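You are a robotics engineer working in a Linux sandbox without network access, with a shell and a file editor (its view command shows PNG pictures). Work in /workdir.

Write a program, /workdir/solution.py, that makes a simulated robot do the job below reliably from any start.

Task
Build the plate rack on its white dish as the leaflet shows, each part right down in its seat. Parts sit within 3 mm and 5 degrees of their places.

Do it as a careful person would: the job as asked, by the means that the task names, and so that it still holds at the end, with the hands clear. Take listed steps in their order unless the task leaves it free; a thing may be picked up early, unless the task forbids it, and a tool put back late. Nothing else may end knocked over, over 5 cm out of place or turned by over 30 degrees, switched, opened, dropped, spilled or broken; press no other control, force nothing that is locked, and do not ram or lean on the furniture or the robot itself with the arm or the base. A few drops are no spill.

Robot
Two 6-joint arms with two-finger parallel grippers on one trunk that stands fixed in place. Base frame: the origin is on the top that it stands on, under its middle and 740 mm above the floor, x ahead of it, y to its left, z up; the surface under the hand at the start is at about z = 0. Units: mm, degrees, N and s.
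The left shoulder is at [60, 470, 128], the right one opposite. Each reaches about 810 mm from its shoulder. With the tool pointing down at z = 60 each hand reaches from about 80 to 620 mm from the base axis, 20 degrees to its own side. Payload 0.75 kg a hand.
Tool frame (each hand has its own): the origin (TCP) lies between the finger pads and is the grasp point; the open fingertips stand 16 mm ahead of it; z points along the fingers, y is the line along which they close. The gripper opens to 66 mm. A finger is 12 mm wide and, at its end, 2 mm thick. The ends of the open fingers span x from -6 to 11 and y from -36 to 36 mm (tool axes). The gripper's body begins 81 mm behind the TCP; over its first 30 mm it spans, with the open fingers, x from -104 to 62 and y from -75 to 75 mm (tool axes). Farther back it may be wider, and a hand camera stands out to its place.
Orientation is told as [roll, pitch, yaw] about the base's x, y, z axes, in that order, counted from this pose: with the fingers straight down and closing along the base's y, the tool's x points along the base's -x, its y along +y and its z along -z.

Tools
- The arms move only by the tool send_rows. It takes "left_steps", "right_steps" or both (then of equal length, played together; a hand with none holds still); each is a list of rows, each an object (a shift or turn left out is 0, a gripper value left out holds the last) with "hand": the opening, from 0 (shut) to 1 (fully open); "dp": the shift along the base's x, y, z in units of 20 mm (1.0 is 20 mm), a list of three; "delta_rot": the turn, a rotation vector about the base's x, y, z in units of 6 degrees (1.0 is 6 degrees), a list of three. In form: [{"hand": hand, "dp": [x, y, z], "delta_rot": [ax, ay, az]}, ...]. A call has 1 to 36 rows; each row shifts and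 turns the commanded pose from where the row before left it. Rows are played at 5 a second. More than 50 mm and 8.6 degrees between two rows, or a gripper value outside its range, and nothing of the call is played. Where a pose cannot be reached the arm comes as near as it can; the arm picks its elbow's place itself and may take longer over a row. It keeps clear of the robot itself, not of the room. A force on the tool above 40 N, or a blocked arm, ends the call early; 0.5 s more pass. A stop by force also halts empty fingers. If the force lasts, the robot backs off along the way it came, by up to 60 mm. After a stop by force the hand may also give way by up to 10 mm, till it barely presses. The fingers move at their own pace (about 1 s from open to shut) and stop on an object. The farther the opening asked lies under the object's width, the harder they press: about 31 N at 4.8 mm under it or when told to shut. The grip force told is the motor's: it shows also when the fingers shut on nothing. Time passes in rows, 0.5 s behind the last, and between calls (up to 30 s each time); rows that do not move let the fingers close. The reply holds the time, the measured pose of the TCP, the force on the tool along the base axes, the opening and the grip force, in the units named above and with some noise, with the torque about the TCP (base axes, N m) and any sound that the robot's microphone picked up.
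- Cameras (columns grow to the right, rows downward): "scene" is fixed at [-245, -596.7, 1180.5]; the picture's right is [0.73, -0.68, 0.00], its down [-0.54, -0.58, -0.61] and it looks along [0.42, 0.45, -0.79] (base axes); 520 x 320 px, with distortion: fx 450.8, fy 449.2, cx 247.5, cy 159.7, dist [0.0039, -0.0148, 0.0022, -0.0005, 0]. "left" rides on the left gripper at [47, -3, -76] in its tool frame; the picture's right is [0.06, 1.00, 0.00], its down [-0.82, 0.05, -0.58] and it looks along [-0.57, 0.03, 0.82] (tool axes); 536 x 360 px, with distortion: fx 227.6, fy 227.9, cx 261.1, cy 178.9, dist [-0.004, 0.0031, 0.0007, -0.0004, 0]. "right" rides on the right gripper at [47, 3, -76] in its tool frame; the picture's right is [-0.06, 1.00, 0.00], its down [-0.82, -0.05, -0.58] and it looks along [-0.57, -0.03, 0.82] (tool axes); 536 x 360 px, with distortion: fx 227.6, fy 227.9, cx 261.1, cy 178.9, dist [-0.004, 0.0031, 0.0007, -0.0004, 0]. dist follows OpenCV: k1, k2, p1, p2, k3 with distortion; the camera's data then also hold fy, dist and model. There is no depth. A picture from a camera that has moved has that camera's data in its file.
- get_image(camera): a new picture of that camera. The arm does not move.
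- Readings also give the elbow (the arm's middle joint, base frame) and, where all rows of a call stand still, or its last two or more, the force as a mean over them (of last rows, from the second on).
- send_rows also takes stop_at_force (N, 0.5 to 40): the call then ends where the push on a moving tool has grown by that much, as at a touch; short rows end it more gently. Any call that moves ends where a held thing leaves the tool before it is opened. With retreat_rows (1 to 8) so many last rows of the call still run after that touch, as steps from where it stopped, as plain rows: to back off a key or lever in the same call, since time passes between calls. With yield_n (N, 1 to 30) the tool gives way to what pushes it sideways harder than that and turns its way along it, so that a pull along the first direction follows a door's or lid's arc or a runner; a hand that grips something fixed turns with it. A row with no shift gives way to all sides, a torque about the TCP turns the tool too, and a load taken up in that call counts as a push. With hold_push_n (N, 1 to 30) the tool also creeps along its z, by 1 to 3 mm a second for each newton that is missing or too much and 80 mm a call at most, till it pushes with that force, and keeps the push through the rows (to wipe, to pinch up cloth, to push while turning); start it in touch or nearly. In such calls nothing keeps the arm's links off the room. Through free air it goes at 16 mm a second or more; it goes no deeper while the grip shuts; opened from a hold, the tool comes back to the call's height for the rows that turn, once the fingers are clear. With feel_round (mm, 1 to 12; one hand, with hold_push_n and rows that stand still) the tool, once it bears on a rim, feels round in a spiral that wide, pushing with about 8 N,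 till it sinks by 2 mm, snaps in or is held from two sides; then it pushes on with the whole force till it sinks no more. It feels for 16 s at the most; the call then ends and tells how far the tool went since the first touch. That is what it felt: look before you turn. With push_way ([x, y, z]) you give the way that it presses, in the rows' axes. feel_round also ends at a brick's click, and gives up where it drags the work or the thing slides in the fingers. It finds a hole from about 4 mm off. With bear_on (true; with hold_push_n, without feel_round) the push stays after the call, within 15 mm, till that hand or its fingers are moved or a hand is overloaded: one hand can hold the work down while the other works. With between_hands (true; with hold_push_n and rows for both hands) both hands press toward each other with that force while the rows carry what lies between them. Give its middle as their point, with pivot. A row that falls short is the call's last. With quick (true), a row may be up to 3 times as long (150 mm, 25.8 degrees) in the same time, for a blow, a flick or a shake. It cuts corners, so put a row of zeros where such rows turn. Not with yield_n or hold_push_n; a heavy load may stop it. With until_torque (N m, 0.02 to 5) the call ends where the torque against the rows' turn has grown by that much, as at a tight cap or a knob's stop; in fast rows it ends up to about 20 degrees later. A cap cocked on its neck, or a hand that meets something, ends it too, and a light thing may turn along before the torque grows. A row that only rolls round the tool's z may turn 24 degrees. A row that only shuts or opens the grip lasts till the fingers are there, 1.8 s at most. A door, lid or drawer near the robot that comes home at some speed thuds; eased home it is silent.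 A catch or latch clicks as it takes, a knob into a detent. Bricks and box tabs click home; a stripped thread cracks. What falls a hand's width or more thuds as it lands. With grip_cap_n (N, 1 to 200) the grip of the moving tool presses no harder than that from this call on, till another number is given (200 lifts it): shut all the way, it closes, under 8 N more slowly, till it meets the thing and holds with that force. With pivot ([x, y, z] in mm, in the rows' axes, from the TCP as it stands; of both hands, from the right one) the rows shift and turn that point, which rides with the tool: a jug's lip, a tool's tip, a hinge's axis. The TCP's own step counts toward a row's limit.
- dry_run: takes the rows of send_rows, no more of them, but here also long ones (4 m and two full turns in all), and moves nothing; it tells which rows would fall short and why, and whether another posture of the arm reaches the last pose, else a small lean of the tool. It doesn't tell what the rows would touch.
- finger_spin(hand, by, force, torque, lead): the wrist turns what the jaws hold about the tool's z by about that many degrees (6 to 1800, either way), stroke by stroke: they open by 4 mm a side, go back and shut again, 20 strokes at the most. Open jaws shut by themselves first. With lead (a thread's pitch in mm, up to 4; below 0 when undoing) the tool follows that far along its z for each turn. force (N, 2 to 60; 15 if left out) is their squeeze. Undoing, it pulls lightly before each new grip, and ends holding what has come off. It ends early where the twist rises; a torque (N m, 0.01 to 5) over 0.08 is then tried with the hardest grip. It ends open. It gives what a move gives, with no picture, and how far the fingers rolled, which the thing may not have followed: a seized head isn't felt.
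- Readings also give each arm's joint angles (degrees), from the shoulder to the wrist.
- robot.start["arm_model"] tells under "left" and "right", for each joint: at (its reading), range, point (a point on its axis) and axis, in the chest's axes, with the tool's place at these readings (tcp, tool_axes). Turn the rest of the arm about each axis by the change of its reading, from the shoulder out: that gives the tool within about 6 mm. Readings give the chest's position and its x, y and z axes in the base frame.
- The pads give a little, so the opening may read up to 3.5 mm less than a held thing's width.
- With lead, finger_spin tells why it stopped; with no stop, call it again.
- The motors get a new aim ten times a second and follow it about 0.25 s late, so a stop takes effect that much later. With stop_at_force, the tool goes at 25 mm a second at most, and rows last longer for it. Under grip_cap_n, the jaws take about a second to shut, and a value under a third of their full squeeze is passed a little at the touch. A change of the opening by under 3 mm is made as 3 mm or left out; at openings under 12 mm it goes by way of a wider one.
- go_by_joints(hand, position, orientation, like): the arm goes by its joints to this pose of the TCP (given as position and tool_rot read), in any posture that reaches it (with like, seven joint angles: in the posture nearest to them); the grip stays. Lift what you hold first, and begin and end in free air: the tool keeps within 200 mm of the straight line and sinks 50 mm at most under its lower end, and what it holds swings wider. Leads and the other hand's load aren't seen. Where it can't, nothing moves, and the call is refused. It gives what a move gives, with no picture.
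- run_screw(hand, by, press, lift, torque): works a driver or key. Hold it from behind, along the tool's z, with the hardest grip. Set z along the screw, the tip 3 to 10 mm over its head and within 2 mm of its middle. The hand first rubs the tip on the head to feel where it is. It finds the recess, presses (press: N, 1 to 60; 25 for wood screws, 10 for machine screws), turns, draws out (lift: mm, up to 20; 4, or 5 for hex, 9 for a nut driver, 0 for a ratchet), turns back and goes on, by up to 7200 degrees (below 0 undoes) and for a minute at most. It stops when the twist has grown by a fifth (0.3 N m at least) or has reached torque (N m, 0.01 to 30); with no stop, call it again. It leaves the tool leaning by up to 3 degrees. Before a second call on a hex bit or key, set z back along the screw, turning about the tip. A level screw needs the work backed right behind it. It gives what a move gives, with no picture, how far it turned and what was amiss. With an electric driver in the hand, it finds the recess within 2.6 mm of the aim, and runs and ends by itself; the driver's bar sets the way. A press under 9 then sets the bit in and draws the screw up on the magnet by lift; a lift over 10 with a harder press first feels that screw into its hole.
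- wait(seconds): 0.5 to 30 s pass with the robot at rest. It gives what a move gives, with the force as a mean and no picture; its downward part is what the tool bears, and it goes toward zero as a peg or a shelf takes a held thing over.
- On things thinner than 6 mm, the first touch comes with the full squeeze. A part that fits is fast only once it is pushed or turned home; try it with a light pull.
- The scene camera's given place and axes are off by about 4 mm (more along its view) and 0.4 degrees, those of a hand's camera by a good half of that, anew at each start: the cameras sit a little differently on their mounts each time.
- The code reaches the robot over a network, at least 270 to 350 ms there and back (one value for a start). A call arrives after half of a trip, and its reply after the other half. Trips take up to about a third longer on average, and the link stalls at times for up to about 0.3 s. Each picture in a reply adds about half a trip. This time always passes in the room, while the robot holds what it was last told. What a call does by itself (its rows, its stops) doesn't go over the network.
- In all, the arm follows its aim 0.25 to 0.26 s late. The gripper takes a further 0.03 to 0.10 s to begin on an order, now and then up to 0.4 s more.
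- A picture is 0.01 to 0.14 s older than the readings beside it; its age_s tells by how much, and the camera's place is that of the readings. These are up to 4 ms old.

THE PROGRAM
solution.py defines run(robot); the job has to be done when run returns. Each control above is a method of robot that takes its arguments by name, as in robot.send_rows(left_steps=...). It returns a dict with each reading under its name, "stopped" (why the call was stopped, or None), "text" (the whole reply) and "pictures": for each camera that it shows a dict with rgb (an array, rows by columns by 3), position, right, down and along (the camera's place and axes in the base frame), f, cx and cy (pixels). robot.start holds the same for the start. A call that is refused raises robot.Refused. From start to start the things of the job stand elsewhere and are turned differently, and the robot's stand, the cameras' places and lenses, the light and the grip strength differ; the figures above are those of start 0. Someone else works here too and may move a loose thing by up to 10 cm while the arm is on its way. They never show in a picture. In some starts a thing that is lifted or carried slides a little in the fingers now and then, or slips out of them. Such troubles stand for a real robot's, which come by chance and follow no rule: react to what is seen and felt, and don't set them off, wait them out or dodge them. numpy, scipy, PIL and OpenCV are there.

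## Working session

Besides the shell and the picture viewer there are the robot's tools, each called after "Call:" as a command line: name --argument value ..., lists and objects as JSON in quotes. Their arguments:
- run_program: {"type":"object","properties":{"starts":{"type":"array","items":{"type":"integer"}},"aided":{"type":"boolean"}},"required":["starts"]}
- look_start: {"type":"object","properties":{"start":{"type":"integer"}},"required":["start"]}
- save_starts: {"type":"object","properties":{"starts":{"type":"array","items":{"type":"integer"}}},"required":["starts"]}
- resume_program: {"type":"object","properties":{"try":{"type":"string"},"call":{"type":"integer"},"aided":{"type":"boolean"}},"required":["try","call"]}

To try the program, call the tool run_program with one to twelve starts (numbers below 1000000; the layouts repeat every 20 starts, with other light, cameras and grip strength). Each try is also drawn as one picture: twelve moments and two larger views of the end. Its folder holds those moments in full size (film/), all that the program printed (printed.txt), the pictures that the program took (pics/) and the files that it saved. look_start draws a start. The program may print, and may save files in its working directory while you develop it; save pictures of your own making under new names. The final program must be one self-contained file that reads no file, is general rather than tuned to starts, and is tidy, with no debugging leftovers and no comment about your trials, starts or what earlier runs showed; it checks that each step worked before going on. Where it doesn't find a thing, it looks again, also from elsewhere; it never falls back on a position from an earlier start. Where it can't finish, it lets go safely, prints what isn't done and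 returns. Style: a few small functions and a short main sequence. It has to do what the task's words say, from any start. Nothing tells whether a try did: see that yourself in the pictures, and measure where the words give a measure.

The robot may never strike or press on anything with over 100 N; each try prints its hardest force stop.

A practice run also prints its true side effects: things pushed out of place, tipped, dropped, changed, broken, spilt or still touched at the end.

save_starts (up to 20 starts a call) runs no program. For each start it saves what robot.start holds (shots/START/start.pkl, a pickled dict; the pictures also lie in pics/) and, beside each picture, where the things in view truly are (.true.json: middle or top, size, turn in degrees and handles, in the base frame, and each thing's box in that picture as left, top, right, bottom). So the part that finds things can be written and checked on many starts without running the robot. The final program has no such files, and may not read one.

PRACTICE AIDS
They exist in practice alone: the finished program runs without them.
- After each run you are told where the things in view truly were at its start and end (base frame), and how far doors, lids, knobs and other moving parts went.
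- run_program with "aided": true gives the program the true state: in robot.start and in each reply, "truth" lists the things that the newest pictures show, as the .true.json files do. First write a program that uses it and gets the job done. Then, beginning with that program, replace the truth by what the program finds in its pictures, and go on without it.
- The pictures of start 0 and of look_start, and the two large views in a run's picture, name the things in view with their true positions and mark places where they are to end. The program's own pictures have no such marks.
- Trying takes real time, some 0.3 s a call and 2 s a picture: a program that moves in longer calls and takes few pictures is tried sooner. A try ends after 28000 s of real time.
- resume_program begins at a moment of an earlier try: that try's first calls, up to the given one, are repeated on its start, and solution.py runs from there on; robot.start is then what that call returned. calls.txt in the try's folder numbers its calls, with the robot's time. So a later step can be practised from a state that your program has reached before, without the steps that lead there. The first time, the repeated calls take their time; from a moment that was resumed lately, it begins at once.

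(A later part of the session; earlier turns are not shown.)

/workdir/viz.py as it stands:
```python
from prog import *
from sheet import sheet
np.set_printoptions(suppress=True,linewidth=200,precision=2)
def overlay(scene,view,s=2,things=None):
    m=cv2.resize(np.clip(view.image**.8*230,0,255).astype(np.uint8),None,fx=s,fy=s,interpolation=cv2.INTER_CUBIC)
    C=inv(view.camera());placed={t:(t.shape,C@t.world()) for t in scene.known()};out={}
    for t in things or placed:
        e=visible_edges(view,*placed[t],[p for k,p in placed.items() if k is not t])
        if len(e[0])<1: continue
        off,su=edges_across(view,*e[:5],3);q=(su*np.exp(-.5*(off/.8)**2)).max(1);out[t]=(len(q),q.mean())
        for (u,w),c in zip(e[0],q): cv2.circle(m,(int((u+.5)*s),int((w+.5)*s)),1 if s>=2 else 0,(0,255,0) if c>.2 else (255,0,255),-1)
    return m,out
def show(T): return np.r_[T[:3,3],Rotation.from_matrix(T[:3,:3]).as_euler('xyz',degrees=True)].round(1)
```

```bash
cd /workdir && export OMP_NUM_THREADS=1; cat lg.sh; cat hp.py; for r in runs/018_*; do echo $r; grep -E "ease|check hoop|=== move hoop" $r/log.txt | awk '{$2="";print}' | tr '\n' '|' | sed 's/=== move hoop/\n  M/g; s/right grip/R/g; s/left grip/L/g; s/check hoop//g' | cut -c1-110; echo; done
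```

```text
#!/bin/bash
# lg.sh run from to : compact log (S=1 shows settles, L=1 shows look scores)
grep -v -e '^  File' -e '^    ' runs/$1/log.txt | awk -v a=${2:-0} -v b=${3:-99999} '$1>=a && $1<=b' | { [ -n "$S" ] && cat || grep -v ' settle '; } | { [ -n "$L" ] && cat || sed -e 's/\( op [0-9.]*\) .*/\1/'; } | sed -e 's/  */ /g' -e 's/\[ /[/g' -e 's/; the commanded pose is now the measured one//' -e 's/the left tool went since the first touch//' -e "s/'hold_push_n': 9, 'push_way': .0, 0, -1., //" -e 's/^ //' -e 's/\. / /g' -e 's/\.\]/]/g' | awk '/ look /{if(p)print p; p=$0; next} {if(p && ($3 ~ /^(hoop|peg|bar|rail|cup|divider)$/)){$1="";$2="";print p $0; p=""} else {if(p)print p; p=""; print}} END{if(p)print p}' | cut -c1-${W:-210}
# history of true poses of things that are in the rack
import sys,pickle,numpy as np
name=sys.argv[1]
for run in sys.argv[2:]:
    L=pickle.load(open(f'/workdir/runs/{run}/rec.pkl','rb'));H={}
    for n,(c,kw,o) in enumerate(L,1):
        tr=o.get('truth')
        if c!='get_image' or not tr: continue
        for x in (tr['things'] if isinstance(tr,dict) else tr):
            if name in x['name']:
                p=x['centre']
                if 200<p[0]<400 and -170<p[1]<150 and p[2]<106:
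                    k=(round((p[1]+35.5)/30),round(p[0]/40));v=(p[0],p[1],p[2],x['tilt'])
                    if not H.setdefault(k,[]) or H[k][-1][1]!=v: H[k].append((n,v))
    print(run)
    for k in sorted(H): print('  ',k,' '.join('%d:%s'%(n,'/'.join('%g'%a for a in v)) for n,v in H[k]))
runs/018_start22

runs/018_start24
142  
  M 4 L 0|170  ease B 5.6 9.0|174   0.7 -0.3 1 lean 0.2|174  
  M 5 L 0|200  ease A 7.3|204   0.9 -0.5 1 lean 0.3|204  
  M 6 L 0|228  ease B 5.6 9.0|232   1.0 -0.7 1 lean 0.3|232  
  M 7 L 0|256  ease A 7.3|260   1.1 -0.6 1 lean 0.3|260  
  M 8 L 0|395  ease B 0.6 2.8|415  
  M 8 L 0|426  
  M 8 L 0|436  
  M 8 L 0|519  ease A 7.3|530  
  M 8 L 0|656  ease B 0.0 3.9|

runs/018_start27
134  
  M 4 L 0|158  ease B 5.4 9.0|162   0.8 -0.3 1 lean 0.3|162  
  M 5 L 0|314  ease A 3.8|

runs/018_start28
179  
  M 4 L 0|205  ease B 5.5 9.4|209   0.8 -0.2 1 lean 0.6|209  
  M 5 L 0|230  ease A 7.2|234   0.7 -0.6 1 lean 0.1|234  
  M 6 L 0|256  ease B 5.5 9.1|260   0.8 -0.4 1 lean 0.3|260  
  M 7 L 0|279  
  M 7 L 0|307  ease A 7.2|318  
  M 7 L 0|

runs/018_start31
152  
  M 4 L 0|180  ease B 5.6 9.0|184   0.6 -0.1 1 lean 0.6|184  
  M 5 L 0|208  ease A 7.0|212   0.7 -0.3 1 lean 0.3|212  
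  M 6 L 0|235  ease B 5.6 9.0|239   0.8 -0.3 1 lean 0.3|239  
  M 7 L 0|261  ease A 5.4|265   1.6 -0.6 1 lean 1.9|265  
  M 7 L 0|276  ease B 5.6 9.0|280   1.6 -0.4 1 lean 2.1|280  
  M 7 L 0|292  ease A 5.6|296   2.7 -0.1 1 lean 3.4|296  
  M 7 L 0|307  ease B 5.6 9.0|311   0.4 -0.4 1 lean 0.2|311  
  M 8 L 0|336  ease A 7.0|340   0.4 -0.1 1 lean 0.2|340  
  M 9 L 0|362  ease B 3.4 6.8|366   0.2 -0.0 1 lean 0.2|373   0.5 0.1 2 lean 0.5|373   0.3 0.5 3 lean 0.2|373 

runs/018_start32
133  
  M 4 L 0|159  ease B 5.5 9.0|163   2.2 -0.2 1 lean 2.7|163  
  M 4 L 0|175  ease A 5.7|179   0.6 -0.4 1 lean 0.2|179  
  M 5 L 0|205  ease B 5.5 9.2|209   0.8 -0.8 1 lean 0.1|209  
  M 6 L 0|232  ease A 6.9|236   0.4 -0.3 1 lean 0.1|236  
  M 7 L 0|258  ease B 5.5 9.0|262   1.8 -0.6 1 lean 2.3|262  
  M 7 L 0|273  ease A 5.5|277   1.3 -0.6 1 lean 1.8|277  
  M 8 L 0|303  ease B 5.5 9.0|307   1.0 -0.5 1 lean 0.3|307  
  M 9 L 0|331  ease A 6.9|335   2.5 -0.1 1 lean 2.4|335  
  M 9 L 0|347  ease B 5.5 9.2|351   0.5 -0.2 1 lean 0.1|360   0.8 0.4 3 lean 0.4|360   1.0 4.6 4 lean 1.1|360 
  M 5 L 0|372  ease A 7.0|376   0.8 -0.7 1 lean 0.1|376  
  M 7 R 1|390  ease B 3.4 6.8|394   0.5 -0.2 1 lean 0.4|404   0.8 0.8 3 lean 0.5|404   0.7 0.8 4 lean 0.5|404 

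runs/018_start33
135  
  M 4 L 0|164  ease B 5.4 8.7|168   1.7 -0.3 1 lean 2.1|168  
  M 4 L 0|178  ease A 7.3|182   0.9 -0.3 1 lean 0.5|182  
  M 5 L 0|208  ease B 5.6 9.2|212   0.6 -0.5 1 lean 0.2|212  
  M 6 L 0|233  ease A 7.3|237   2.9 -0.5 1 lean 2.7|237  
  M 6 L 0|248  ease B 5.6 9.2|252   1.1 -0.3 1 lean 0.4|252  
  M 7 L 0|273  ease A 7.3|277   0.8 -0.6 1 lean 0.3|277  
  M 8 L 0|302  ease B 5.6 9.2|306   1.6 -0.4 1 lean 2.1|306  
  M 8 L 0|316  ease A 7.3|320   0.6 -0.3 1 lean 0.4|320  
  M 9 L 0|343  ease B 5.6 9.2|347   0.3 0.2 1 lean 0.7|356   0.5 0.3 3 lean 0.5|356   0.7 4.4 4 lean 0.7|356  
  M 5 L 0|367  ease A 7.3|371   0.7 -0.5 1 lean 0.3|378   0.6 0.7 2 lean 0.4|378   0.4 0.6 3 lean 0.4|378   1.

runs/018_start34
184  
  M 4 L 0|208  ease B 5.4 9.0|212   0.6 -0.2 1 lean 0.3|212  
  M 5 L 0|233  ease A 6.9|237   1.0 -0.1 1 lean 0.6|237  
  M 6 L 0|262  ease B 5.7 9.3|266   1.4 -0.3 1 lean 1.8|266  
  M 6 L 0|277  ease A 6.9|281   1.5 -0.4 1 lean 2.0|281  
  M 6 L 0|293  ease B 3.3 6.9|297   0.8 -0.5 1 lean 0.2|297  
  M 7 L 0|319  ease A 6.9|323   0.7 -0.0 1 lean 0.4|323  
  M 8 L 0|348  ease B 5.4 9.0|352   0.2 -0.3 1 lean 0.0|352  
  M 9 L 0|376  ease A 6.9|380   0.3 0.0 1 lean 0.2|387   0.6 0.0 2 lean 0.4|387   1.0 4.7 3 lean 0.8|387   0.5
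  M 5 L 0|417  ease B 5.7 9.3|421   2.5 -0.4 1 lean 3.3|421  
  M 5 R 1|434  ease A 6.9|438   1.6 -0.3 1 lean 2.0|444   0.6 0.1 1 lean 0.6|444   2.1 0.7 2 lean 2.0|444   2.
  M 6 R 1|456  ease B 5.4 9.0|460   1.1 -0.4 1 lean 0.7|468   0.8 0.7 2 lean 0.3|468   2.0 0.5 3 lean 1.9|468 

runs/018_start36
173  
  M 4 L 0|201  ease B 5.7 9.2|205   0.5 -0.3 1 lean 0.4|205  
  M 5 L 0|233  ease A 7.3|237   3.0 -0.7 1 lean 2.6|237  
  M 5 L 0|249  ease B 3.5 6.8|253   0.7 -0.6 1 lean 0.3|253  
  M 6 L 0|274  ease A 7.3|278   2.4 -0.6 1 lean 1.8|278  
  M 6 L 0|291  ease B 5.7 9.2|295   0.9 -0.5 1 lean 0.2|295  
  M 7 L 0|317  ease A 7.3|321   0.6 -0.7 1 lean 0.2|321  
  M 8 L 0|351  ease B 5.7 9.2|355   2.2 -0.3 1 lean 2.1|355  
  M 8 L 0|366  ease A 7.3|370   1.1 -0.2 1 lean 0.6|370  
  M 9 L 0|397  ease B 3.5 6.8|401   1.4 -0.2 1 lean 1.9|401  
  M 9 L 0|415  ease A 7.3|419   1.1 0.0 1 lean 0.6|428   0.4 0.3 3 lean 0.3|428   0.7 4.3 4 lean 1.0|428   0.8
  M 5 L 0|443  ease B 5.7 9.2|447   1.2 -0.6 1 lean 0.4|456   0.4 0.8 3 lean 0.4|456   1.1 0.6 4 lean 0.7|456 

runs/018_start37
146  
  M 4 L 0|170  ease B 5.5 9.0|174   0.7 -0.4 1 lean 0.2|174  
  M 5 L 0|197  ease A 6.9|201   0.7 -0.5 1 lean 0.2|201  
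  M 6 L 0|227  ease B 5.5 9.0|231   0.9 -0.5 1 lean 0.2|231  
  M 7 L 0|252  ease A 6.9|256   0.7 -0.5 1 lean 0.2|256  
  M 8 L 0|280  ease B 5.5 9.0|284   0.8 -0.4 1 lean 0.2|284  
  M 9 L 0|306  ease A 5.7|310   2.9 0.0 1 lean 3.0|310  
  M 9 L 0|321  ease B 3.4 6.5|325   0.3 -0.2 1 lean 0.2|332   0.8 0.5 2 lean 0.4|332   2.2 -0.4 2 lean 2.5|332
  M 5 L 0|344  ease A 6.9|348   1.3 -1.0 1 lean 0.2|355   0.6 0.5 2 lean 0.4|355   0.6 0.3 3 lean 0.4|355   0.

runs/018_start38
245  
  M 4 L 0|268  ease B 5.5 9.0|272   0.7 -0.3 1 lean 0.3|272  
  M 5 L 0|298  ease A 7.0|302   0.6 -0.4 1 lean 0.3|302  
  M 6 L 0|332  ease B 5.5 9.0|336   2.6 -0.5 1 lean 2.4|336  
  M 6 L 0|348  ease A 7.0|352   0.4 -0.3 1 lean 0.2|352  
  M 7 L 0|379  ease B 5.5 9.0|383   1.1 -0.4 1 lean 0.4|383  
  M 8 L 0|409  ease A 7.0|413   2.1 -0.6 1 lean 1.8|413  
  M 8 L 0|425  ease B 5.5 9.0|429   0.7 -0.4 1 lean 0.2|429  
  M 9 L 0|456  ease A 7.0|460   3.0 -0.1 1 lean 3.0|460  
  M 9 L 0|471  ease B 5.5 9.0|475   0.7 0.0 1 lean 0.4|484   0.7 4.3 3 lean 0.9|484   0.7 4.2 4 lean 0.4|484  
  M 4 R 1|494  ease A 7.0|498   0.5 -0.5 1 lean 0.2|498  
  M 5 L 0|512  ease B 5.5 9.0|516   0.9 -0.3 1 lean 0.7|525   0.7 0.6 3 lean 0.4|525   0.6 0.3 4 lean 0.7|525 
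  M 5 L 0|773  ease A 7.0|777   0.8 -0.2 1 lean 0.3|784   0.6 1.0 3 lean 0.4|784   0.3 0.3 3 lean 0.3|784   0.

runs/018_start39
139  
  M 4 L 0|164  ease B 5.5 9.0|168   1.1 -0.4 1 lean 0.5|168  
  M 5 L 0|189  ease A 9.0|193   0.8 -0.5 1 lean 0.3|193  
  M 6 L 0|215  ease B 5.5 9.0|219   1.0 -0.5 1 lean 0.4|219  
  M 7 L 0|241  ease A 9.0|245   1.2 -0.7 1 lean 1.9|245  
  M 7 L 0|256  ease B 3.1 6.6|260   3.7 -0.7 1 lean 3.1|260  
  M 7 L 0|270  ease A 9.0|274   0.9 -0.5 1 lean 0.2|274  
  M 8 L 0|298  ease B 5.5 9.0|302   1.0 -0.7 1 lean 0.1|302  
  M 9 L 0|342  ease A 9.0|346   2.0 0.0 1 lean 2.3|346  
  M 9 L 0|357  ease B 5.5 9.0|361   0.5 -0.2 1 lean 0.4|368   0.8 1.1 3 lean 0.5|368   0.6 0.2 3 lean 0.3|368 
```

```bash
cd /workdir && export OMP_NUM_THREADS=1; python hp.py hoop 018_start38 018_start36 018_start39 | cut -c1-420
```

```text
018_start38
   (0, 8) 266:307/-37/105/0 272:307/-37/103/0 429:306/-37/103/0 498:307/-37/103/0 546:306/-37/103/0
   (1, 8) 297:307/-7/103/0 413:306/-7/103/0 516:307/-7/103/0 563:306/-7/103/0 630:306/-6/103/0 686:306/-7/103/0 690:306/-6/103/0 777:306/-7/103/0
   (2, 8) 328:307/21/103/1 336:307/21/103/3 352:307/23/103/0 563:306/23/103/0
   (3, 8) 377:307/53/104/0 383:307/53/103/0
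   (4, 8) 408:307/83/104/0 413:307/81/103/2 429:307/83/103/0 579:306/83/103/0 600:307/83/103/0 603:306/83/103/0 618:307/83/103/0 630:306/83/103/0 659:307/83/103/0 686:306/83/103/0 728:307/83/103/0
   (5, 8) 455:307/113/105/0 460:307/110/103/3 475:308/113/103/0 546:307/113/103/0
018_start36
   (0, 8) 199:305/-35/103/0
   (1, 8) 232:305/-5/104/0 237:305/-8/103/3 253:306/-5/103/0 273:305/-5/103/0 447:306/-5/103/0
   (2, 8) 273:305/25/104/0 278:305/23/103/2 295:305/25/103/0
   (3, 8) 316:305/55/103/0
   (4, 8) 347:306/85/103/1 355:305/83/103/2 370:306/85/103/0
   (5, 8) 401:305/116/103/2 419:306/114/103/0 447:306/115/103/0 508:306/114/103/0 512:306/115/103/0 531:306/114/103/0 533:306/115/103/0 537:306/114/103/0 655:306/115/103/0
018_start39
   (0, 8) 161:305/-37/103/2 168:306/-36/103/0
   (1, 8) 188:305/-5/104/0 193:305/-5/103/0 394:305/-6/103/0 463:306/-6/103/0
   (2, 8) 213:305/25/105/1 219:305/24/103/0 451:306/24/103/0
   (3, 8) 240:305/55/104/1 245:305/56/103/2 260:305/52/103/4 274:305/55/103/0 474:306/55/103/0
   (4, 8) 296:305/85/104/0 302:305/84/103/0 474:306/84/103/0
   (5, 8) 325:305/112/103/3 361:306/115/103/0
```

```bash
cd /workdir && export OMP_NUM_THREADS=1; S=1 W=190 ./lg.sh 018_start24 260 312
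```

```text
260 576 look l [313.1 72.9 195.9 -154.3 -0.4 179.7] op 66.1  hoop [313 50.8 52.9 0.3 0.2 -1 ] dish: [0.3 53.9 36.8 0.3 0.2 -0.5] true [306 55 103] yaw -90.0 tilt 0 err [-0.1 -1.4 -0.9]
260 576 check hoop 1.1 -0.6 1 lean 0.3
260 576 > next_move
260 576 === move hoop 8 left grip 0
260 576 > approach
260 576 travel room 27 height 160 2
262 580 look l [298.4 239.7 162.6 -154.9 -0.1 179.6] op 66.1  hoop [298.6 222 20.4 3.4 0.3 -0.6] dish: [-15.2 224.7 4.5 3.5 0.3 -0.2] true [291 224 69] yaw -90.0 tilt 0 err [-0.5 -2.3 0.7]
263 582 settle [-0.3 14.4 19.4]
264 585 settle [-0.2 0.6 0.1]
265 585 look l [299.2 228.1 143.2 -158.6 -0.6 179.6] op 21.6  hoop [298.7 222.6 20.5 3.8 0.5 -0.8] dish: [-15.4 224.6 4.5 3.8 0.5 -0.4] true [291 224 69] yaw -90.0 tilt 0 err [-0.5 -2.7 0.8]
265 585 settle [-0.4 8.5 18.5]
266 588 settle [-0.5 0.5 -1.5]
267 588 look l [299.3 219.6 124.1 -158.6 -0.4 178.9] op 21.6  hoop [298.9 222.3 20.4 3.9 0.4 -0.7] dish: [-15.4 224.5 4.5 3.9 0.3 -0.3] true [291 224 69] yaw -90.0 tilt 0 err [-0.6 -2.9 0.7]
267 588 settle [-0.2 0.6 -0.5]
267 588 > grasp
268 590 > lift
270 594 look l [297.9 220 170.7 -158.9 -0.7 179.2] op 2.8  hoop held [-2.6 41.6 93.5 -154.6 1.2 -179.9] dish: [-15.2 227.4 52.6 4.4 -0.5 -0 ] true [290 223 120] yaw -90.0 tilt 2 err [-0.1 0.
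270 594 > insert
270 594 travel room 21 height 191 2
272 598 look l [313.9 84 199 -154.5 -0.9 179.3] op 2.5  hoop held [-1.9 40.9 93.3 -155.1 0.4 -179.9] dish: [0.6 82.9 81.1 -0.6 0.5 -0.2] true [306 85 150] yaw -90.0 tilt 1 err [0.6 -1.7 -3.5
272 598 settle [0.3 -1.4 11.4 0.3 -1.9 10.5]
273 602 settle [0.2 0.1 0.2 0.2 0.3 0.1]
274 602 look l [312.8 84.6 189.4 -155 -0.5 179.7] op 2.5  hoop held [-1.7 40.7 92.8 -155.2 0.2 -179.9] dish: [0.2 84.5 72 -0.1 0.2 0 ] true [306 88 140] yaw -90.0 tilt 1 err [-0.1 -3.4 -2.7]
274 602 settle [-0.1 0 9 -0.1 -0 8.6]
275 604 settle [0.3 -0.4 -0 0.3 -0.6 -0.3]
276 604 look l [312.9 83.5 181.3 -155.3 -0.4 179.5] op 2.5  hoop held [-1.7 40.7 92.5 -155.2 0.2 -179.9] dish: [0.5 83.9 64.3 0.1 0.1 -0.1] true [306 87 132] yaw -90.0 tilt 1 err [0.1 -3.1 -
276 604 settle [0.2 -0.5 1.2 0.2 -0.7 1 ]
278 609 look l [312.4 81 171.5 -154.3 0.2 179.6] op 2.5  hoop held [-0.9 40.5 92 -155.3 -0.4 -179.9] dish: [0 79.9 54.9 -1 0.2 -0.3] true [305 86 123] yaw -90.0 tilt 3 err [0.7 -5.2 -2.7]
278 609 entered [4.9 17.4] 20.5
279 609 look l [312.4 80.8 171.4 -154.2 0.2 179.6] op 2.5  hoop held [-0.9 40.9 91 -155 -0.5 -179.9] dish: [0 80.5 55.6 -0.7 0.2 -0.3] true [305 86 123] yaw -90.0 tilt 3 err [0.7 -4.9 -2.1]
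279 609 after lower [4.4 18.1]
281 613 look l [311.9 82.1 184.1 -154.6 0.2 179.6] op 2.2  hoop held [-1.1 40.7 90.7 -155.2 -0.4 -179.8] dish: [-0.4 82.5 68.6 -0.5 0.1 -0.4] true [305 87 136] yaw -90.0 tilt 2 err [0.2 -4.1
281 613 settle [-0.7 -1.7 -1.4 -0.7 -2.4 -1.6]
282 616 settle [-1.3 0.5 -0.9 -1.3 -0 -0.8]
283 618 settle [-1.1 1.2 -1.8 -1.1 1.3 -2 ]
284 620 settle [1.8 -0.2 1.7 1.8 -0.3 1.7]
285 621 settle [0.6 -0.3 0.9 0.6 -0.4 1.1]
286 621 look l [312.6 83 187.4 -155 0.5 179.9] op 2.2  hoop held [-1.2 40.5 90.2 -155.3 -0.2 -179.9] dish: [0.9 84.1 72.5 -0.2 -0.3 0.1] true [306 88 139] yaw -90.0 tilt 3 err [0.1 -3.8 -1.2
286 621 settle [0.6 -0.5 9.1 0.6 -0.4 9.6]
287 624 settle [-0.3 0 -1 -0.3 0.6 -1 ]
288 624 look l [312.2 82.8 177.7 -155.5 0.1 -179.8] op 2.2  hoop held [-1.3 40.4 89.7 -155.3 -0.2 -179.9] dish: [-0.1 84.8 63.3 0.2 -0.1 0.4] true [305 89 130] yaw -89.0 tilt 3 err [0.4 -4.4
288 624 settle [-0.4 0 0.1 -0.4 0.5 0.2]
290 628 look l [313.1 78.6 170.2 -154.2 0.7 -180 ] op 2.0  hoop held [0.5 40.4 90.2 -155.4 -1 -179.8] dish: [0 78.5 55.3 -1.1 0.1 -0.2] true [306 87 123] yaw -90.0 tilt 5 err [-0.4 -7.5 -2.4
290 628 entered [6.3 17.7] 20.5
291 628 look l [313.1 78.5 170 -154.2 0.8 180 ] op 2.0  hoop held [0.6 40 91 -155.7 -1.2 -179.7] dish: [-0.1 77.8 54.6 -1.5 0.1 -0.5] true [306 87 123] yaw -90.0 tilt 5 err [-0.4 -7.9 -3.1]
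291 628 after lower [7.1 17.1]
293 633 look l [311.9 80.9 183.2 -154.8 0.3 179.6] op 2.0  hoop held [0 39.9 90 -155.7 -1.4 -179.7] dish: [-1.6 81.6 68.7 -0.8 0.8 -0.9] true [304 89 136] yaw -90.0 tilt 4 err [0.6 -6.7 -1.9
293 633 settle [-2 -3.3 -0.8 -2 -4.9 -2.1]
294 636 settle [-0.5 -0.3 -0.8 -0.5 -0.3 -0.8]
295 636 look l [311.8 83.3 184.3 -155.7 1.1 -179.6] op 2.0  hoop held [0.2 39.5 89.2 -156 -1.4 -179.8] dish: [-0.5 85.2 70.6 -0.2 0.1 -0 ] true [305 91 137] yaw -89.0 tilt 5 err [0 -5.6 -1 ]
295 636 settle [-0.9 -0.5 7.5 -0.9 -0.6 7.4]
296 639 settle [1.7 0 -1.5 1.7 -0.4 -1 ]
297 640 settle [0.4 1.2 -0.5 0.4 1 -0.4]
298 640 look l [312.9 83.8 177.2 -156.2 1.3 -179.7] op 2.0  hoop held [0.4 39.2 88.7 -156.2 -1.5 -179.7] dish: [0.5 86.5 64.1 0.1 -0.1 -0.2] true [306 92 130] yaw -89.0 tilt 6 err [-0.1 -5.6
298 640 settle [0.2 0.9 0.9 0.2 0.6 1 ]
299 643 settle [0.2 0.8 -1.2 0.2 1 -1.2]
301 646 look l [314.2 79.6 169.2 -154.8 1.8 -179 ] op 1.7  hoop held [1.7 39.2 88.8 -156.2 -2 -179.7] dish: [1.5 80 56 -1.3 -0.1 0.2] true [307 90 123] yaw -89.0 tilt 8 err [-0.2 -8.9 -1.6]
301 646 entered [4.8 18.5] 20.5
302 646 look l [314.2 79.5 169 -154.9 1.8 -179.1] op 1.7  hoop held [2.1 39 88.6 -156.3 -2.6 -179.6] dish: [0.9 80 56.2 -1.4 0.4 -0.2] true [306 90 123] yaw -89.0 tilt 8 err [0.8 -8.8 -1.5]
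302 646 after lower [4.8 18.8]
304 650 look l [313.4 80.5 181.3 -155.5 1.3 -179 ] op 1.7  hoop held [1.6 39.4 87.6 -156 -2.3 -179.5] dish: [-0.3 82.8 69.1 -0.4 0.6 -0 ] true [305 91 135] yaw -89.0 tilt 7 err [0.7 -7.8 -0.
304 650 settle [-0.7 -0.4 -0.6 -0.7 -0.5 -1.5]
305 650 look l [313.5 80.4 181.9 -155.5 1.3 -179 ] op 1.7  hoop held [1.6 39.4 87.1 -156 -2.3 -179.4] dish: [-0.2 82.8 70.1 -0.5 0.5 -0.1] true [305 91 136] yaw -89.0 tilt 7 err [0.8 -7.8 -0
305 650 settle [-0.5 -0.4 7.4 -0.5 -0.6 6.6]
306 654 settle [1 -0.3 -0.9 1 -0.1 -0.5]
307 654 look l [313 79.1 173.9 -156.1 2 -178.9] op 1.7  hoop held [1.6 39.4 86.6 -156 -2.2 -179.4] dish: [0.4 82.8 62.6 0.2 -0.2 0.1] true [305 90 128] yaw -89.0 tilt 8 err [0.7 -7.4 -0.1]
307 654 settle [0.1 -0.5 -0.7 0.1 -0.5 -0.4]
309 659 look l [313.4 74.4 167.6 -154.3 2.2 -178.9] op 1.7  hoop held [1.6 39.4 86.3 -155.9 -2 -179.4] dish: [1.2 75.5 56.6 -1.5 -0.6 0 ] true [306 88 123] yaw -89.0 tilt 11 err [0.1 -11.2 -
309 659 entered [9.1 19.5] 20.5
310 659 look l [313.3 74.3 167.5 -154.3 2.2 -178.9] op 1.7  hoop held [1.3 39.9 85.5 -155.5 -1.7 -179.3] dish: [1.4 76.2 57.1 -1.2 -0.9 0.1] true [306 88 123] yaw -89.0 tilt 11 err [0.1 -10.
310 659 after lower [8.5 20.2]
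312 663 look l [313 76.9 176.8 -154.8 2 -179.1] op 1.7  hoop held [1.9 40.5 84.4 -155.1 -2.6 -179.2] dish: [-0 80.8 67 -0.2 0 -0.5] true [305 91 132] yaw -90.0 tilt 11 err [0.5 -10.1 0.4]
312 663 settle [-1.8 -3.9 -3.1 -1.9 -4.8 -3.1]
```

```bash
cd /workdir && export OMP_NUM_THREADS=1; cat mont.py w1.py; python mont.py 018_start24 262 267 270 276
```

```text
import sys,cv2,numpy as np
run=sys.argv[1];ims=[cv2.imread(f'/workdir/runs/{run}/ov_{int(n):04d}.jpg') for n in sys.argv[2:]]
k=2 if len(ims)<=4 else 3
ims+=[0*ims[0]]*(-len(ims)%k)
m=np.vstack([np.hstack(ims[i:i+k]) for i in range(0,len(ims),k)])
s=min(1,1500/m.shape[1]);cv2.imwrite('/workdir/v/m.jpg',cv2.resize(m,None,fx=s,fy=s,interpolation=cv2.INTER_AREA),[1,90])
from rp2 import *
r=Run(sys.argv[1]); tiles=[]
last=[]
_p=Arm.picture
def pic(a): last[:]=[_p(a)]; return last[0]
Arm.picture=pic
_fs=Scene.follow_slip
def fs(sc,view,part):
    T=part.T.copy(); _fs(sc,view,part)
    if not np.allclose(T,part.T): print('   slip',show(T),'->',show(part.T))
Scene.follow_slip=fs
for m,sc,part,phase,tr in r.play(int(sys.argv[2])):
    print(m,phase,part.kind,show(part.T),'err',r.err(sc,part).round(1),tr or '')
    if part.holder and len(tiles)<6:
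        v=last[0]; s=4
        im=cv2.resize(np.clip(v.image**.8*230,0,255).astype(np.uint8),None,fx=s,fy=s,interpolation=cv2.INTER_CUBIC)
        e=visible_edges(v,*sc.placed(v,[part])[0],sc.placed(v,sc.known(part)))
        off,su=edges_across(v,*e[:5],3);q=(su*np.exp(-.5*(off/.8)**2)).max(1)
        for (u,w),c in zip(e[0],q): cv2.circle(im,(int((u+.5)*s),int((w+.5)*s)),2,(0,255,0) if c>.2 else (255,0,255),-1)
        tiles.append(im[50*s:270*s,225*s:285*s])
    if len(tiles)>=6: break
cv2.imwrite('v/m.jpg',np.hstack(tiles)[:,:,::-1])
```

View /workdir/v/m.jpg

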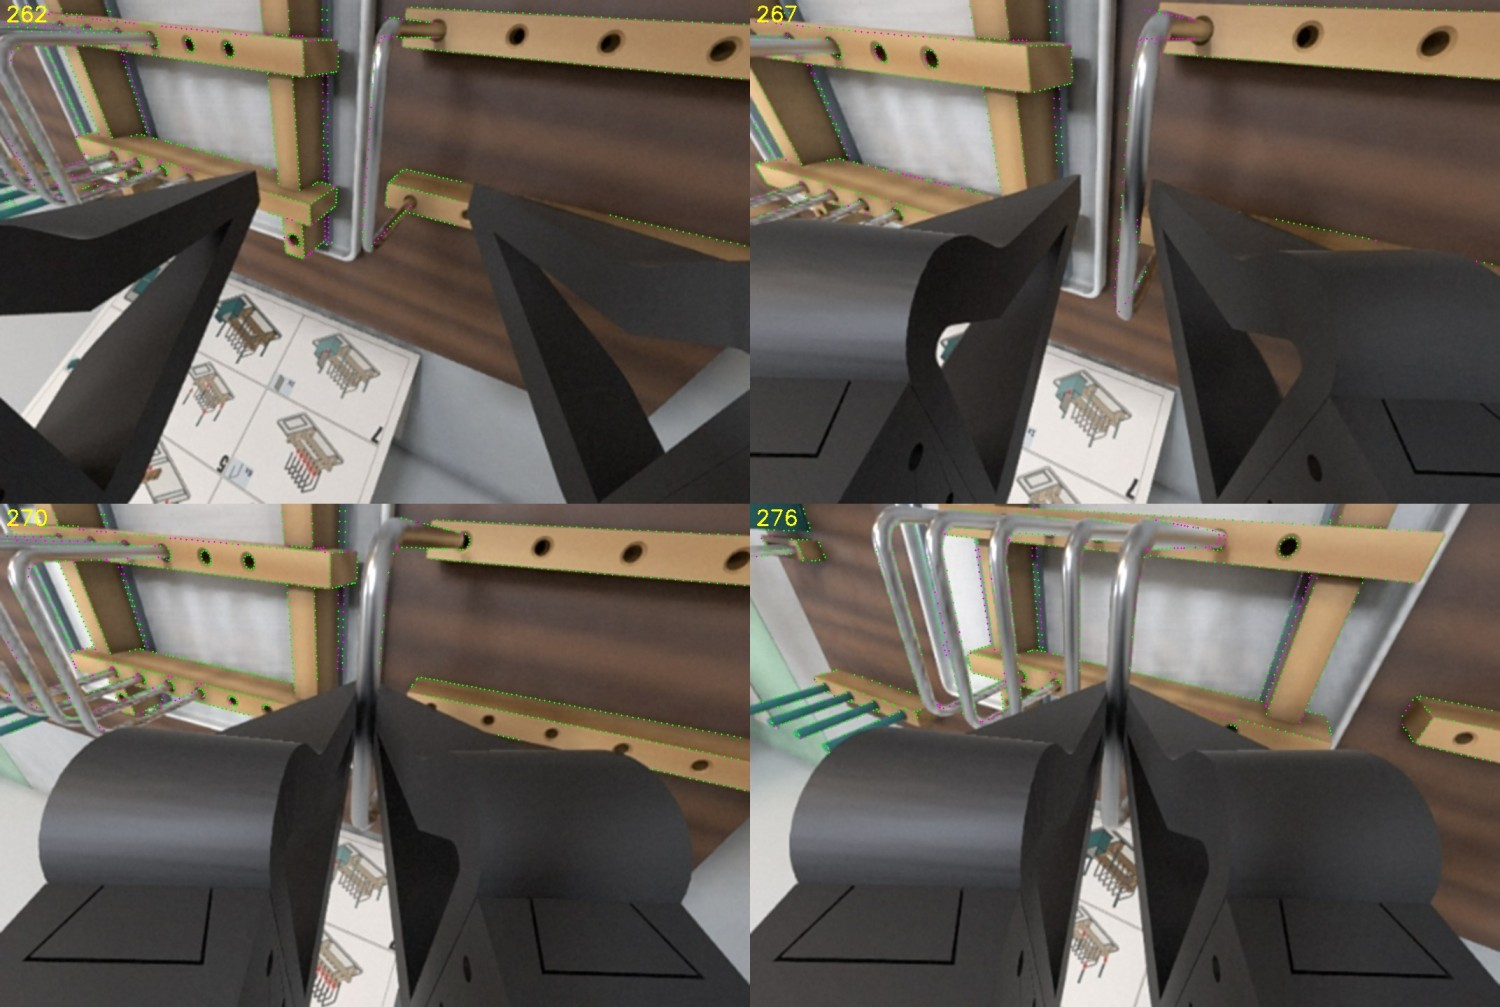

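```bash
cd /workdir && export OMP_NUM_THREADS=1; cat rp2.py; ls runs/018_start24/pics | head -5; python - <<'E'
import cv2,numpy as np
ims=[cv2.imread(f'/workdir/runs/018_start24/ov_{n:04d}.jpg')[0:140,480:760] for n in (270,272,274,276,278,281)]
ims=[cv2.resize(i,None,fx=2.6,fy=2.6,interpolation=cv2.INTER_CUBIC) for i in ims]
cv2.imwrite('v/m.jpg',np.vstack([np.hstack(ims[i:i+2]) for i in (0,2,4)]))
E
```

```text
"""replay of recorded looks of one move through the present tracker"""
from viz import *
import prog,pickle,glob,re,sys,time,types,os,warnings
warnings.simplefilter('ignore')
NAMES = dict(bar='cross bar', rail='long rail', hoop='plate hoop', peg='glass peg', cup='cutlery cup', divider='cup divider')
class Run:
    def __init__(s,run):
        s.run=run;s.dir=f'/workdir/runs/{run}/';s.rec=pickle.load(open(s.dir+'rec.pkl','rb'))
        s.log=[l.rstrip() for l in open(s.dir+'log.txt') if l[:4].strip().isdigit()]
        s.first=1
        idx=[i for i,(n,kw,o) in enumerate(s.rec,1) if n=='get_image']
        fs=sorted(glob.glob(s.dir+'pics/*.png'),key=lambda f:int(f.split('/')[-1].split('_')[0]))
        s.pics=dict(zip(idx,fs[-len(idx):]));s.ds={e['n']:e for e in pickle.load(open(s.dir+'ds.pkl','rb'))}
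        s.moves=[(int(l[:4]),k) for k,l in enumerate(s.log) if '=== move' in l]
    def get_image(s,camera):
        p=dict(s.rec[s.n-1][2]['pictures'][camera]);p['rgb']=cv2.imread(s.pics[s.n])[:,:,::-1].copy();return {'pictures':{camera:p}}
    def sync(s,sc,n):
        s.n=n
        for k in range(n-1,-1,-1):
            if s.rec[k][0]=='send_rows':
                for a in sc.arms: a.read(s.rec[k][2])
                return
    def err(s,sc,t):
        tr=s.rec[s.n-1][2].get('truth');tr=tr['things'] if isinstance(tr,dict) else tr or []
        D=at(305.5,0,16)@inv(sc.dish.T);c=apply(D@t.world(),t.shape.size*(0,0,.5))
        return min([c-x['centre'] for x in tr if x['name']==NAMES[t.kind]] or [c*np.nan],key=np.linalg.norm)
    def scene(s,n):
        ns=max(int(f[-8:-4]) for f in glob.glob(s.dir+'snap_*.pkl') if int(f[-8:-4])<=n)
        sc=pickle.load(open(s.dir+'snap_%04d.pkl'%ns,'rb'))
        for a in sc.arms: a.robot=s;a.close=lambda:None
        for t in sc.things: t.shape=SHAPES[t.kind]
        return sc,ns
    def play(s,n,cb=None):
        """yields (n, scene, part, phase, trouble) after each look of the move that began at call n"""
        k=[k for m,k in s.moves if m==n][0];sc,ns=s.scene(n)
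        if ns!=n: return
        w=s.log[k].split();kind=w[4];arm=sc.arms[w[-3]=='right']
        phase=None;cnt=0;part=None;seat=sc.rack[int(w[5])] if w[5].isdigit() else None
        for l in s.log[k+1:]:
            m=int(l[:4]);w=l.split()
            if 'SETBACK' in l or 'next_move' in l or 'inspect' in l: break
            if w[2]=='>':
                phase=w[3];cnt=0;s.sync(sc,m+(w[3]=='grasp'))
                if phase=='grasp':
                    held=next((T for j in sorted(s.ds) if j>m for kd,T,h,ip,_ in s.ds[j]['things'] if h),None)
                    if held is None: return
                    j=min(j for j in s.ds if j>m and any(x[2] for x in s.ds[j]['things']));inh=inv(s.ds[j]['tool'])@held
                    turn=min(turns_of(kind),key=lambda u:np.linalg.norm(inv(arm.tool())@part.T@u-inh))
                    grip=min(GRIPS[kind],key=lambda g:np.linalg.norm(twist_of(inv(arm.tool())@part.T@turn@g.tool)*(1,1,1,100,100,100)))
                    arm.move=Move(arm,part,turn,grip,seat,None);prog.grasp(sc,arm.move)
                if phase=='let_go':
                    sc.put(part,part.world(),spread(1,1),part);arm.held,arm.load,arm.move=None,0.,None
                    if seat is None: return
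                    sc.put_in(part,seat)
            elif w[2]=='look':
                s.sync(sc,m);e=s.ds[m]
                if part is None:
                    T=[T for kd,T,h,ip,_ in e['things'] if ip]
                    if not T: return
                    part=min([t for t in sc.known() if t.kind==kind],key=lambda t:np.linalg.norm((t.T-T[0])[:3,3]))
                shift=e.get('shift',{'approach':[2,.3,.3],'lift':[1],'insert':[1,.2,.2,.5,1,1,.2,.2,.5,1,1]+[.5]*50,'let_go':[0]}[phase][cnt]);cnt+=1
                tr=None
                try: prog.look(sc,arm,part,shift)
                except Trouble as t: tr=t
                yield m,sc,part,phase,tr
                if tr: return
if __name__=='__main__':
    r=Run(sys.argv[1])
    for n in map(int,sys.argv[2:]):
        for m,sc,part,phase,tr in r.play(n):
            print(m,phase,part.kind,show(part.T),'err',r.err(sc,part).round(1),' '.join(t.kind[:3]+('' if t.matched else '?')+str(t.samples) for t in sc.known() if t.samples>=12),tr or '')
000_left.json
000_left.png
000_right.json
000_right.png
000_scene.json
```

View /workdir/v/m.jpg

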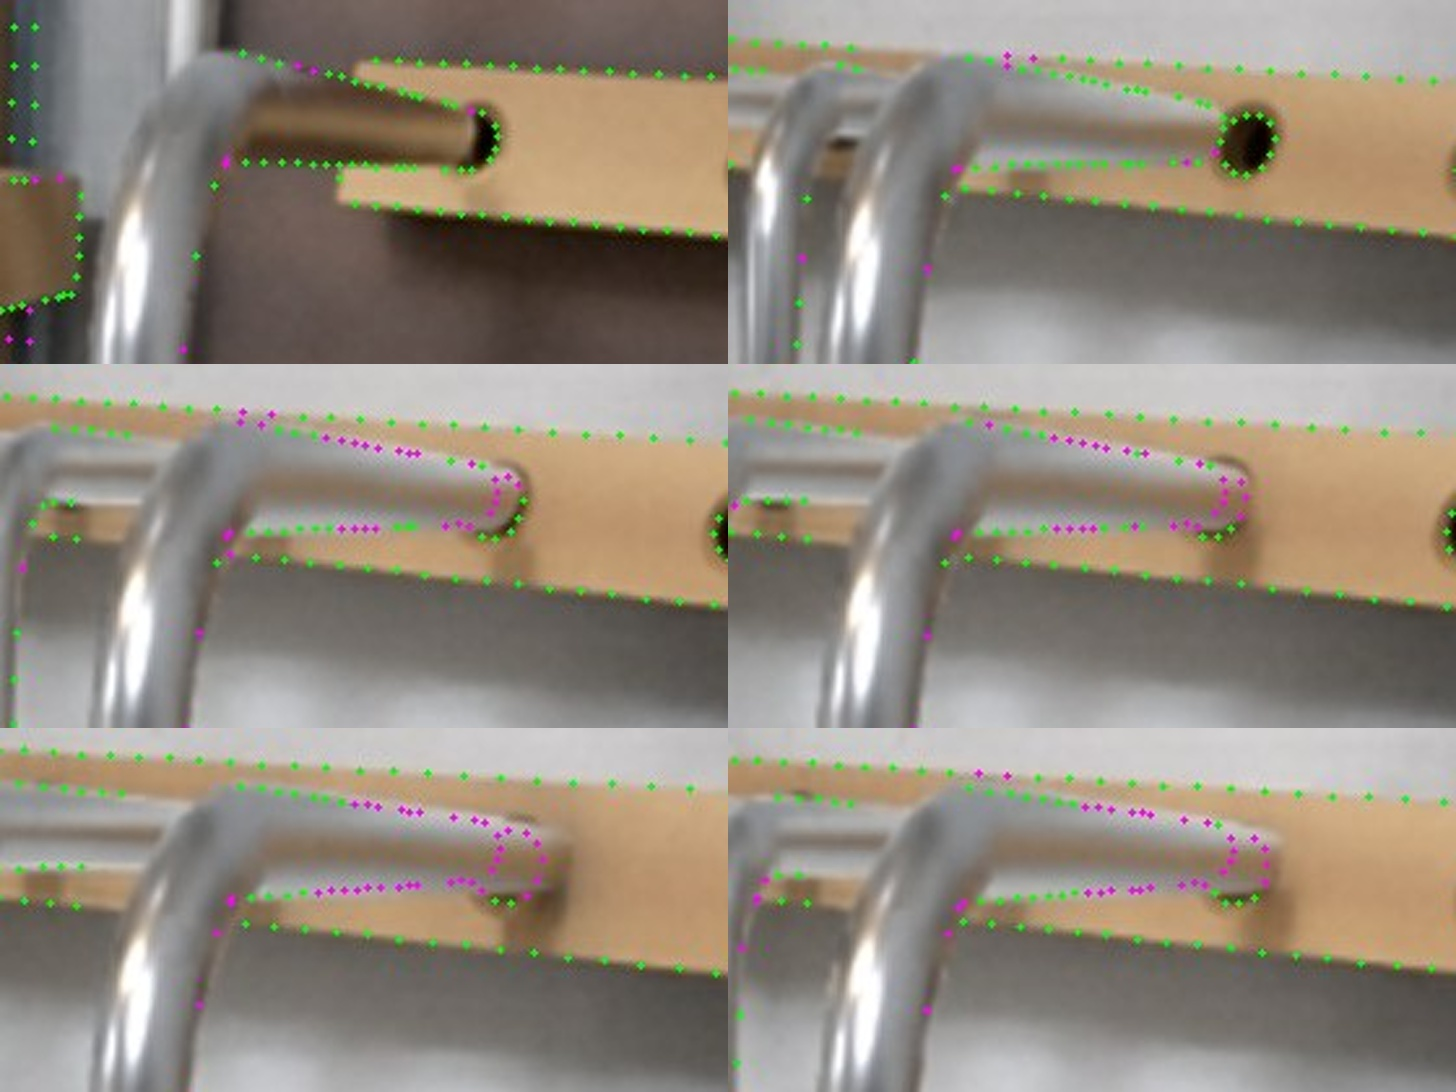

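```bash
cd /workdir && export OMP_NUM_THREADS=1; for r in runs/018_* runs/017_*; do echo -n "$r "; grep -E "=== move|entered|after lower|> grasp|SETBACK" $r/log.txt | awk '/=== move/{k=$5; printf(" %s",substr(k,1,1))} /after lower/{s=$0; sub(/.*\[/,"",s); sub(/\]/,"",s); split(s,a," "); printf("%s", a[2]>5?"x":".")} /SETBACK/{printf("!")}'; echo; done; for r in runs/018_*; do echo -n "$r "; grep -B1 "hoop held" $r/log.txt | grep -o "op [0-9.]*" | uniq | awk '{printf("%s ",$2)}' | cut -c1-150; echo; done
```

```text
runs/018_start22 
runs/018_start24  b. b. r. r. h. h. h. h. hxxxxxxxx!xx h! h! hxxxx!. hxxxxxxx!
runs/018_start27  b. b. r. r. h. hxxxxxxxx!xx
runs/018_start28  b. b. r. rxxx. h. h. h. h! h!. h!
runs/018_start31  b. b. r. rx. h. h. h. h.! h! h! h h. h. p. p. p. p. p. p. c. d.
runs/018_start32  b. b. r. r. h.! h h. h. h.! h h. h.! h h h p. p. p. p. p. p. c. d.
runs/018_start33  b. b. r. r. h.! h h. h.! h h. h.! h h. h p. p. p. p! p. p. p.
runs/018_start34  b. b. b. r. r. h. h. h.! h! h h. h. h. h.! h h p. p. p. p. p. px. c. d.
runs/018_start36  b. b. r. r! r. h. h.! h h.! h h. h.! h h.! h h p. p. p. p. p. p. c. d.
runs/018_start37  bx. b. r. r. h. h. h. h. h. h.! h h p. p. p. p. p. p. c. d.
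runs/018_start38  bx. b. r. r!. rxx. h. h. h.! h h. h.! h h.! h h h p. p. p. p. p. p. c. d. h
runs/018_start39  b. b. r. r. h. h. h. h.! h! h h. hx.! h p. p. p. p. p. p. c. d.
runs/017_start0  b. b. r. r. h.! h h. h.! h! h h.! h h. h. p. p. p. p. p. c. d.
runs/017_start10  b. b. r. r. h. h. h. h. h. h. p. p. pxxxxxx! pxxx. p. p. h! h c. d.
runs/017_start14  b. b! b.! b. r. r. h. h. h. h. h. h.! h! h! h! h! h p. p. pxxx. p. p. h c! c. d. h!
runs/017_start3  bx. b. r. r. h. h. h.! h! h h. h.! h h. p. p. pxxx. p. p. c. dx!xxx.
runs/018_start22 
runs/018_start24 4.5  4.5  4.5  4.5  4.5  4.5  4.5  4.5  4.5  4.5  4.5  4.5  4.5  4.5  4.5  4.5  4.5  4.5  4.5  4.5  4.5  4.5  4.5  4.5  2.8  2.5  2.5  2.5  2.5  2.5  

runs/018_start27 4.5  4.5  4.5  4.5  4.5  4.5  4.5  4.5  4.5  4.5  4.5  4.5  4.5  4.5  4.5  4.5  4.5  4.5  4.5  4.5  4.5  4.5  4.5  4.5  4.5  4.5  4.5  4.5  4.5  4.5  

runs/018_start28 4.6  4.6  4.6  4.6  4.6  4.6  4.6  4.6  4.6  4.6  4.6  4.6  4.6  4.6  4.6  4.6  4.6  4.6  4.6  4.6  4.6  4.6  4.6  4.6  4.6  4.6  

runs/018_start31 4.4  4.4  4.4  4.4  4.4  4.4  4.4  4.4  4.4  4.4  4.4  4.4  4.4  4.4  4.4  4.4  4.4  4.4  2.8  2.8  2.8  2.8  2.8  2.8  4.4  4.4  4.4  4.4  4.4  4.4  

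runs/018_start32 4.5  4.5  4.5  4.5  4.5  4.5  4.5  4.5  4.5  4.5  4.5  4.5  4.5  4.5  4.5  4.5  4.5  4.5  4.5  4.5  4.5  4.5  4.5  4.5  4.5  4.5  4.5  4.5  4.5  4.5  

runs/018_start33 4.6  4.6  4.6  4.6  4.4  4.4  4.6  4.6  4.6  4.6  4.6  4.6  4.6  4.6  4.6  4.6  4.6  4.6  4.6  4.6  4.6  4.6  4.6  4.6  4.6  4.6  4.6  4.6  4.6  4.6  

runs/018_start34 4.5  4.5  4.5  4.5  4.5  4.5  4.5  4.5  4.5  4.5  4.5  4.5  4.5  4.5  4.5  4.5  4.5  4.5  4.5  4.5  4.5  4.5  4.5  4.5  4.5  4.5  4.5  4.5  4.5  4.5  

runs/018_start36 4.6  4.6  4.6  4.6  4.6  4.6  4.6  4.6  4.6  4.6  4.6  4.6  4.6  4.6  4.6  4.6  4.6  4.6  4.6  4.6  4.6  4.6  4.6  4.6  4.6  4.6  4.6  4.6  4.6  4.6  

runs/018_start37 4.4  4.4  4.4  4.4  4.4  4.4  4.4  4.4  4.4  4.4  4.4  4.4  4.4  4.4  4.4  4.4  4.4  4.4  4.4  4.4  4.4  4.4  4.4  4.4  4.4  4.4  4.4  4.4  4.4  4.4  

runs/018_start38 4.5  4.5  4.5  4.5  4.5  4.5  4.5  4.5  4.5  4.5  4.5  4.5  4.5  4.5  4.5  4.5  4.5  4.5  4.5  4.5  4.5  4.5  4.5  4.5  4.5  4.5  4.5  4.5  4.5  4.5  

runs/018_start39 4.7  4.7  4.7  4.7  4.7  4.7  4.7  4.7  4.7  4.7  4.7  4.7  4.7  4.7  4.7  4.7  4.7  4.7  4.7  4.7  4.7  4.7  4.7  4.7  4.7  4.7  4.7  4.7  4.7  4.7  
```

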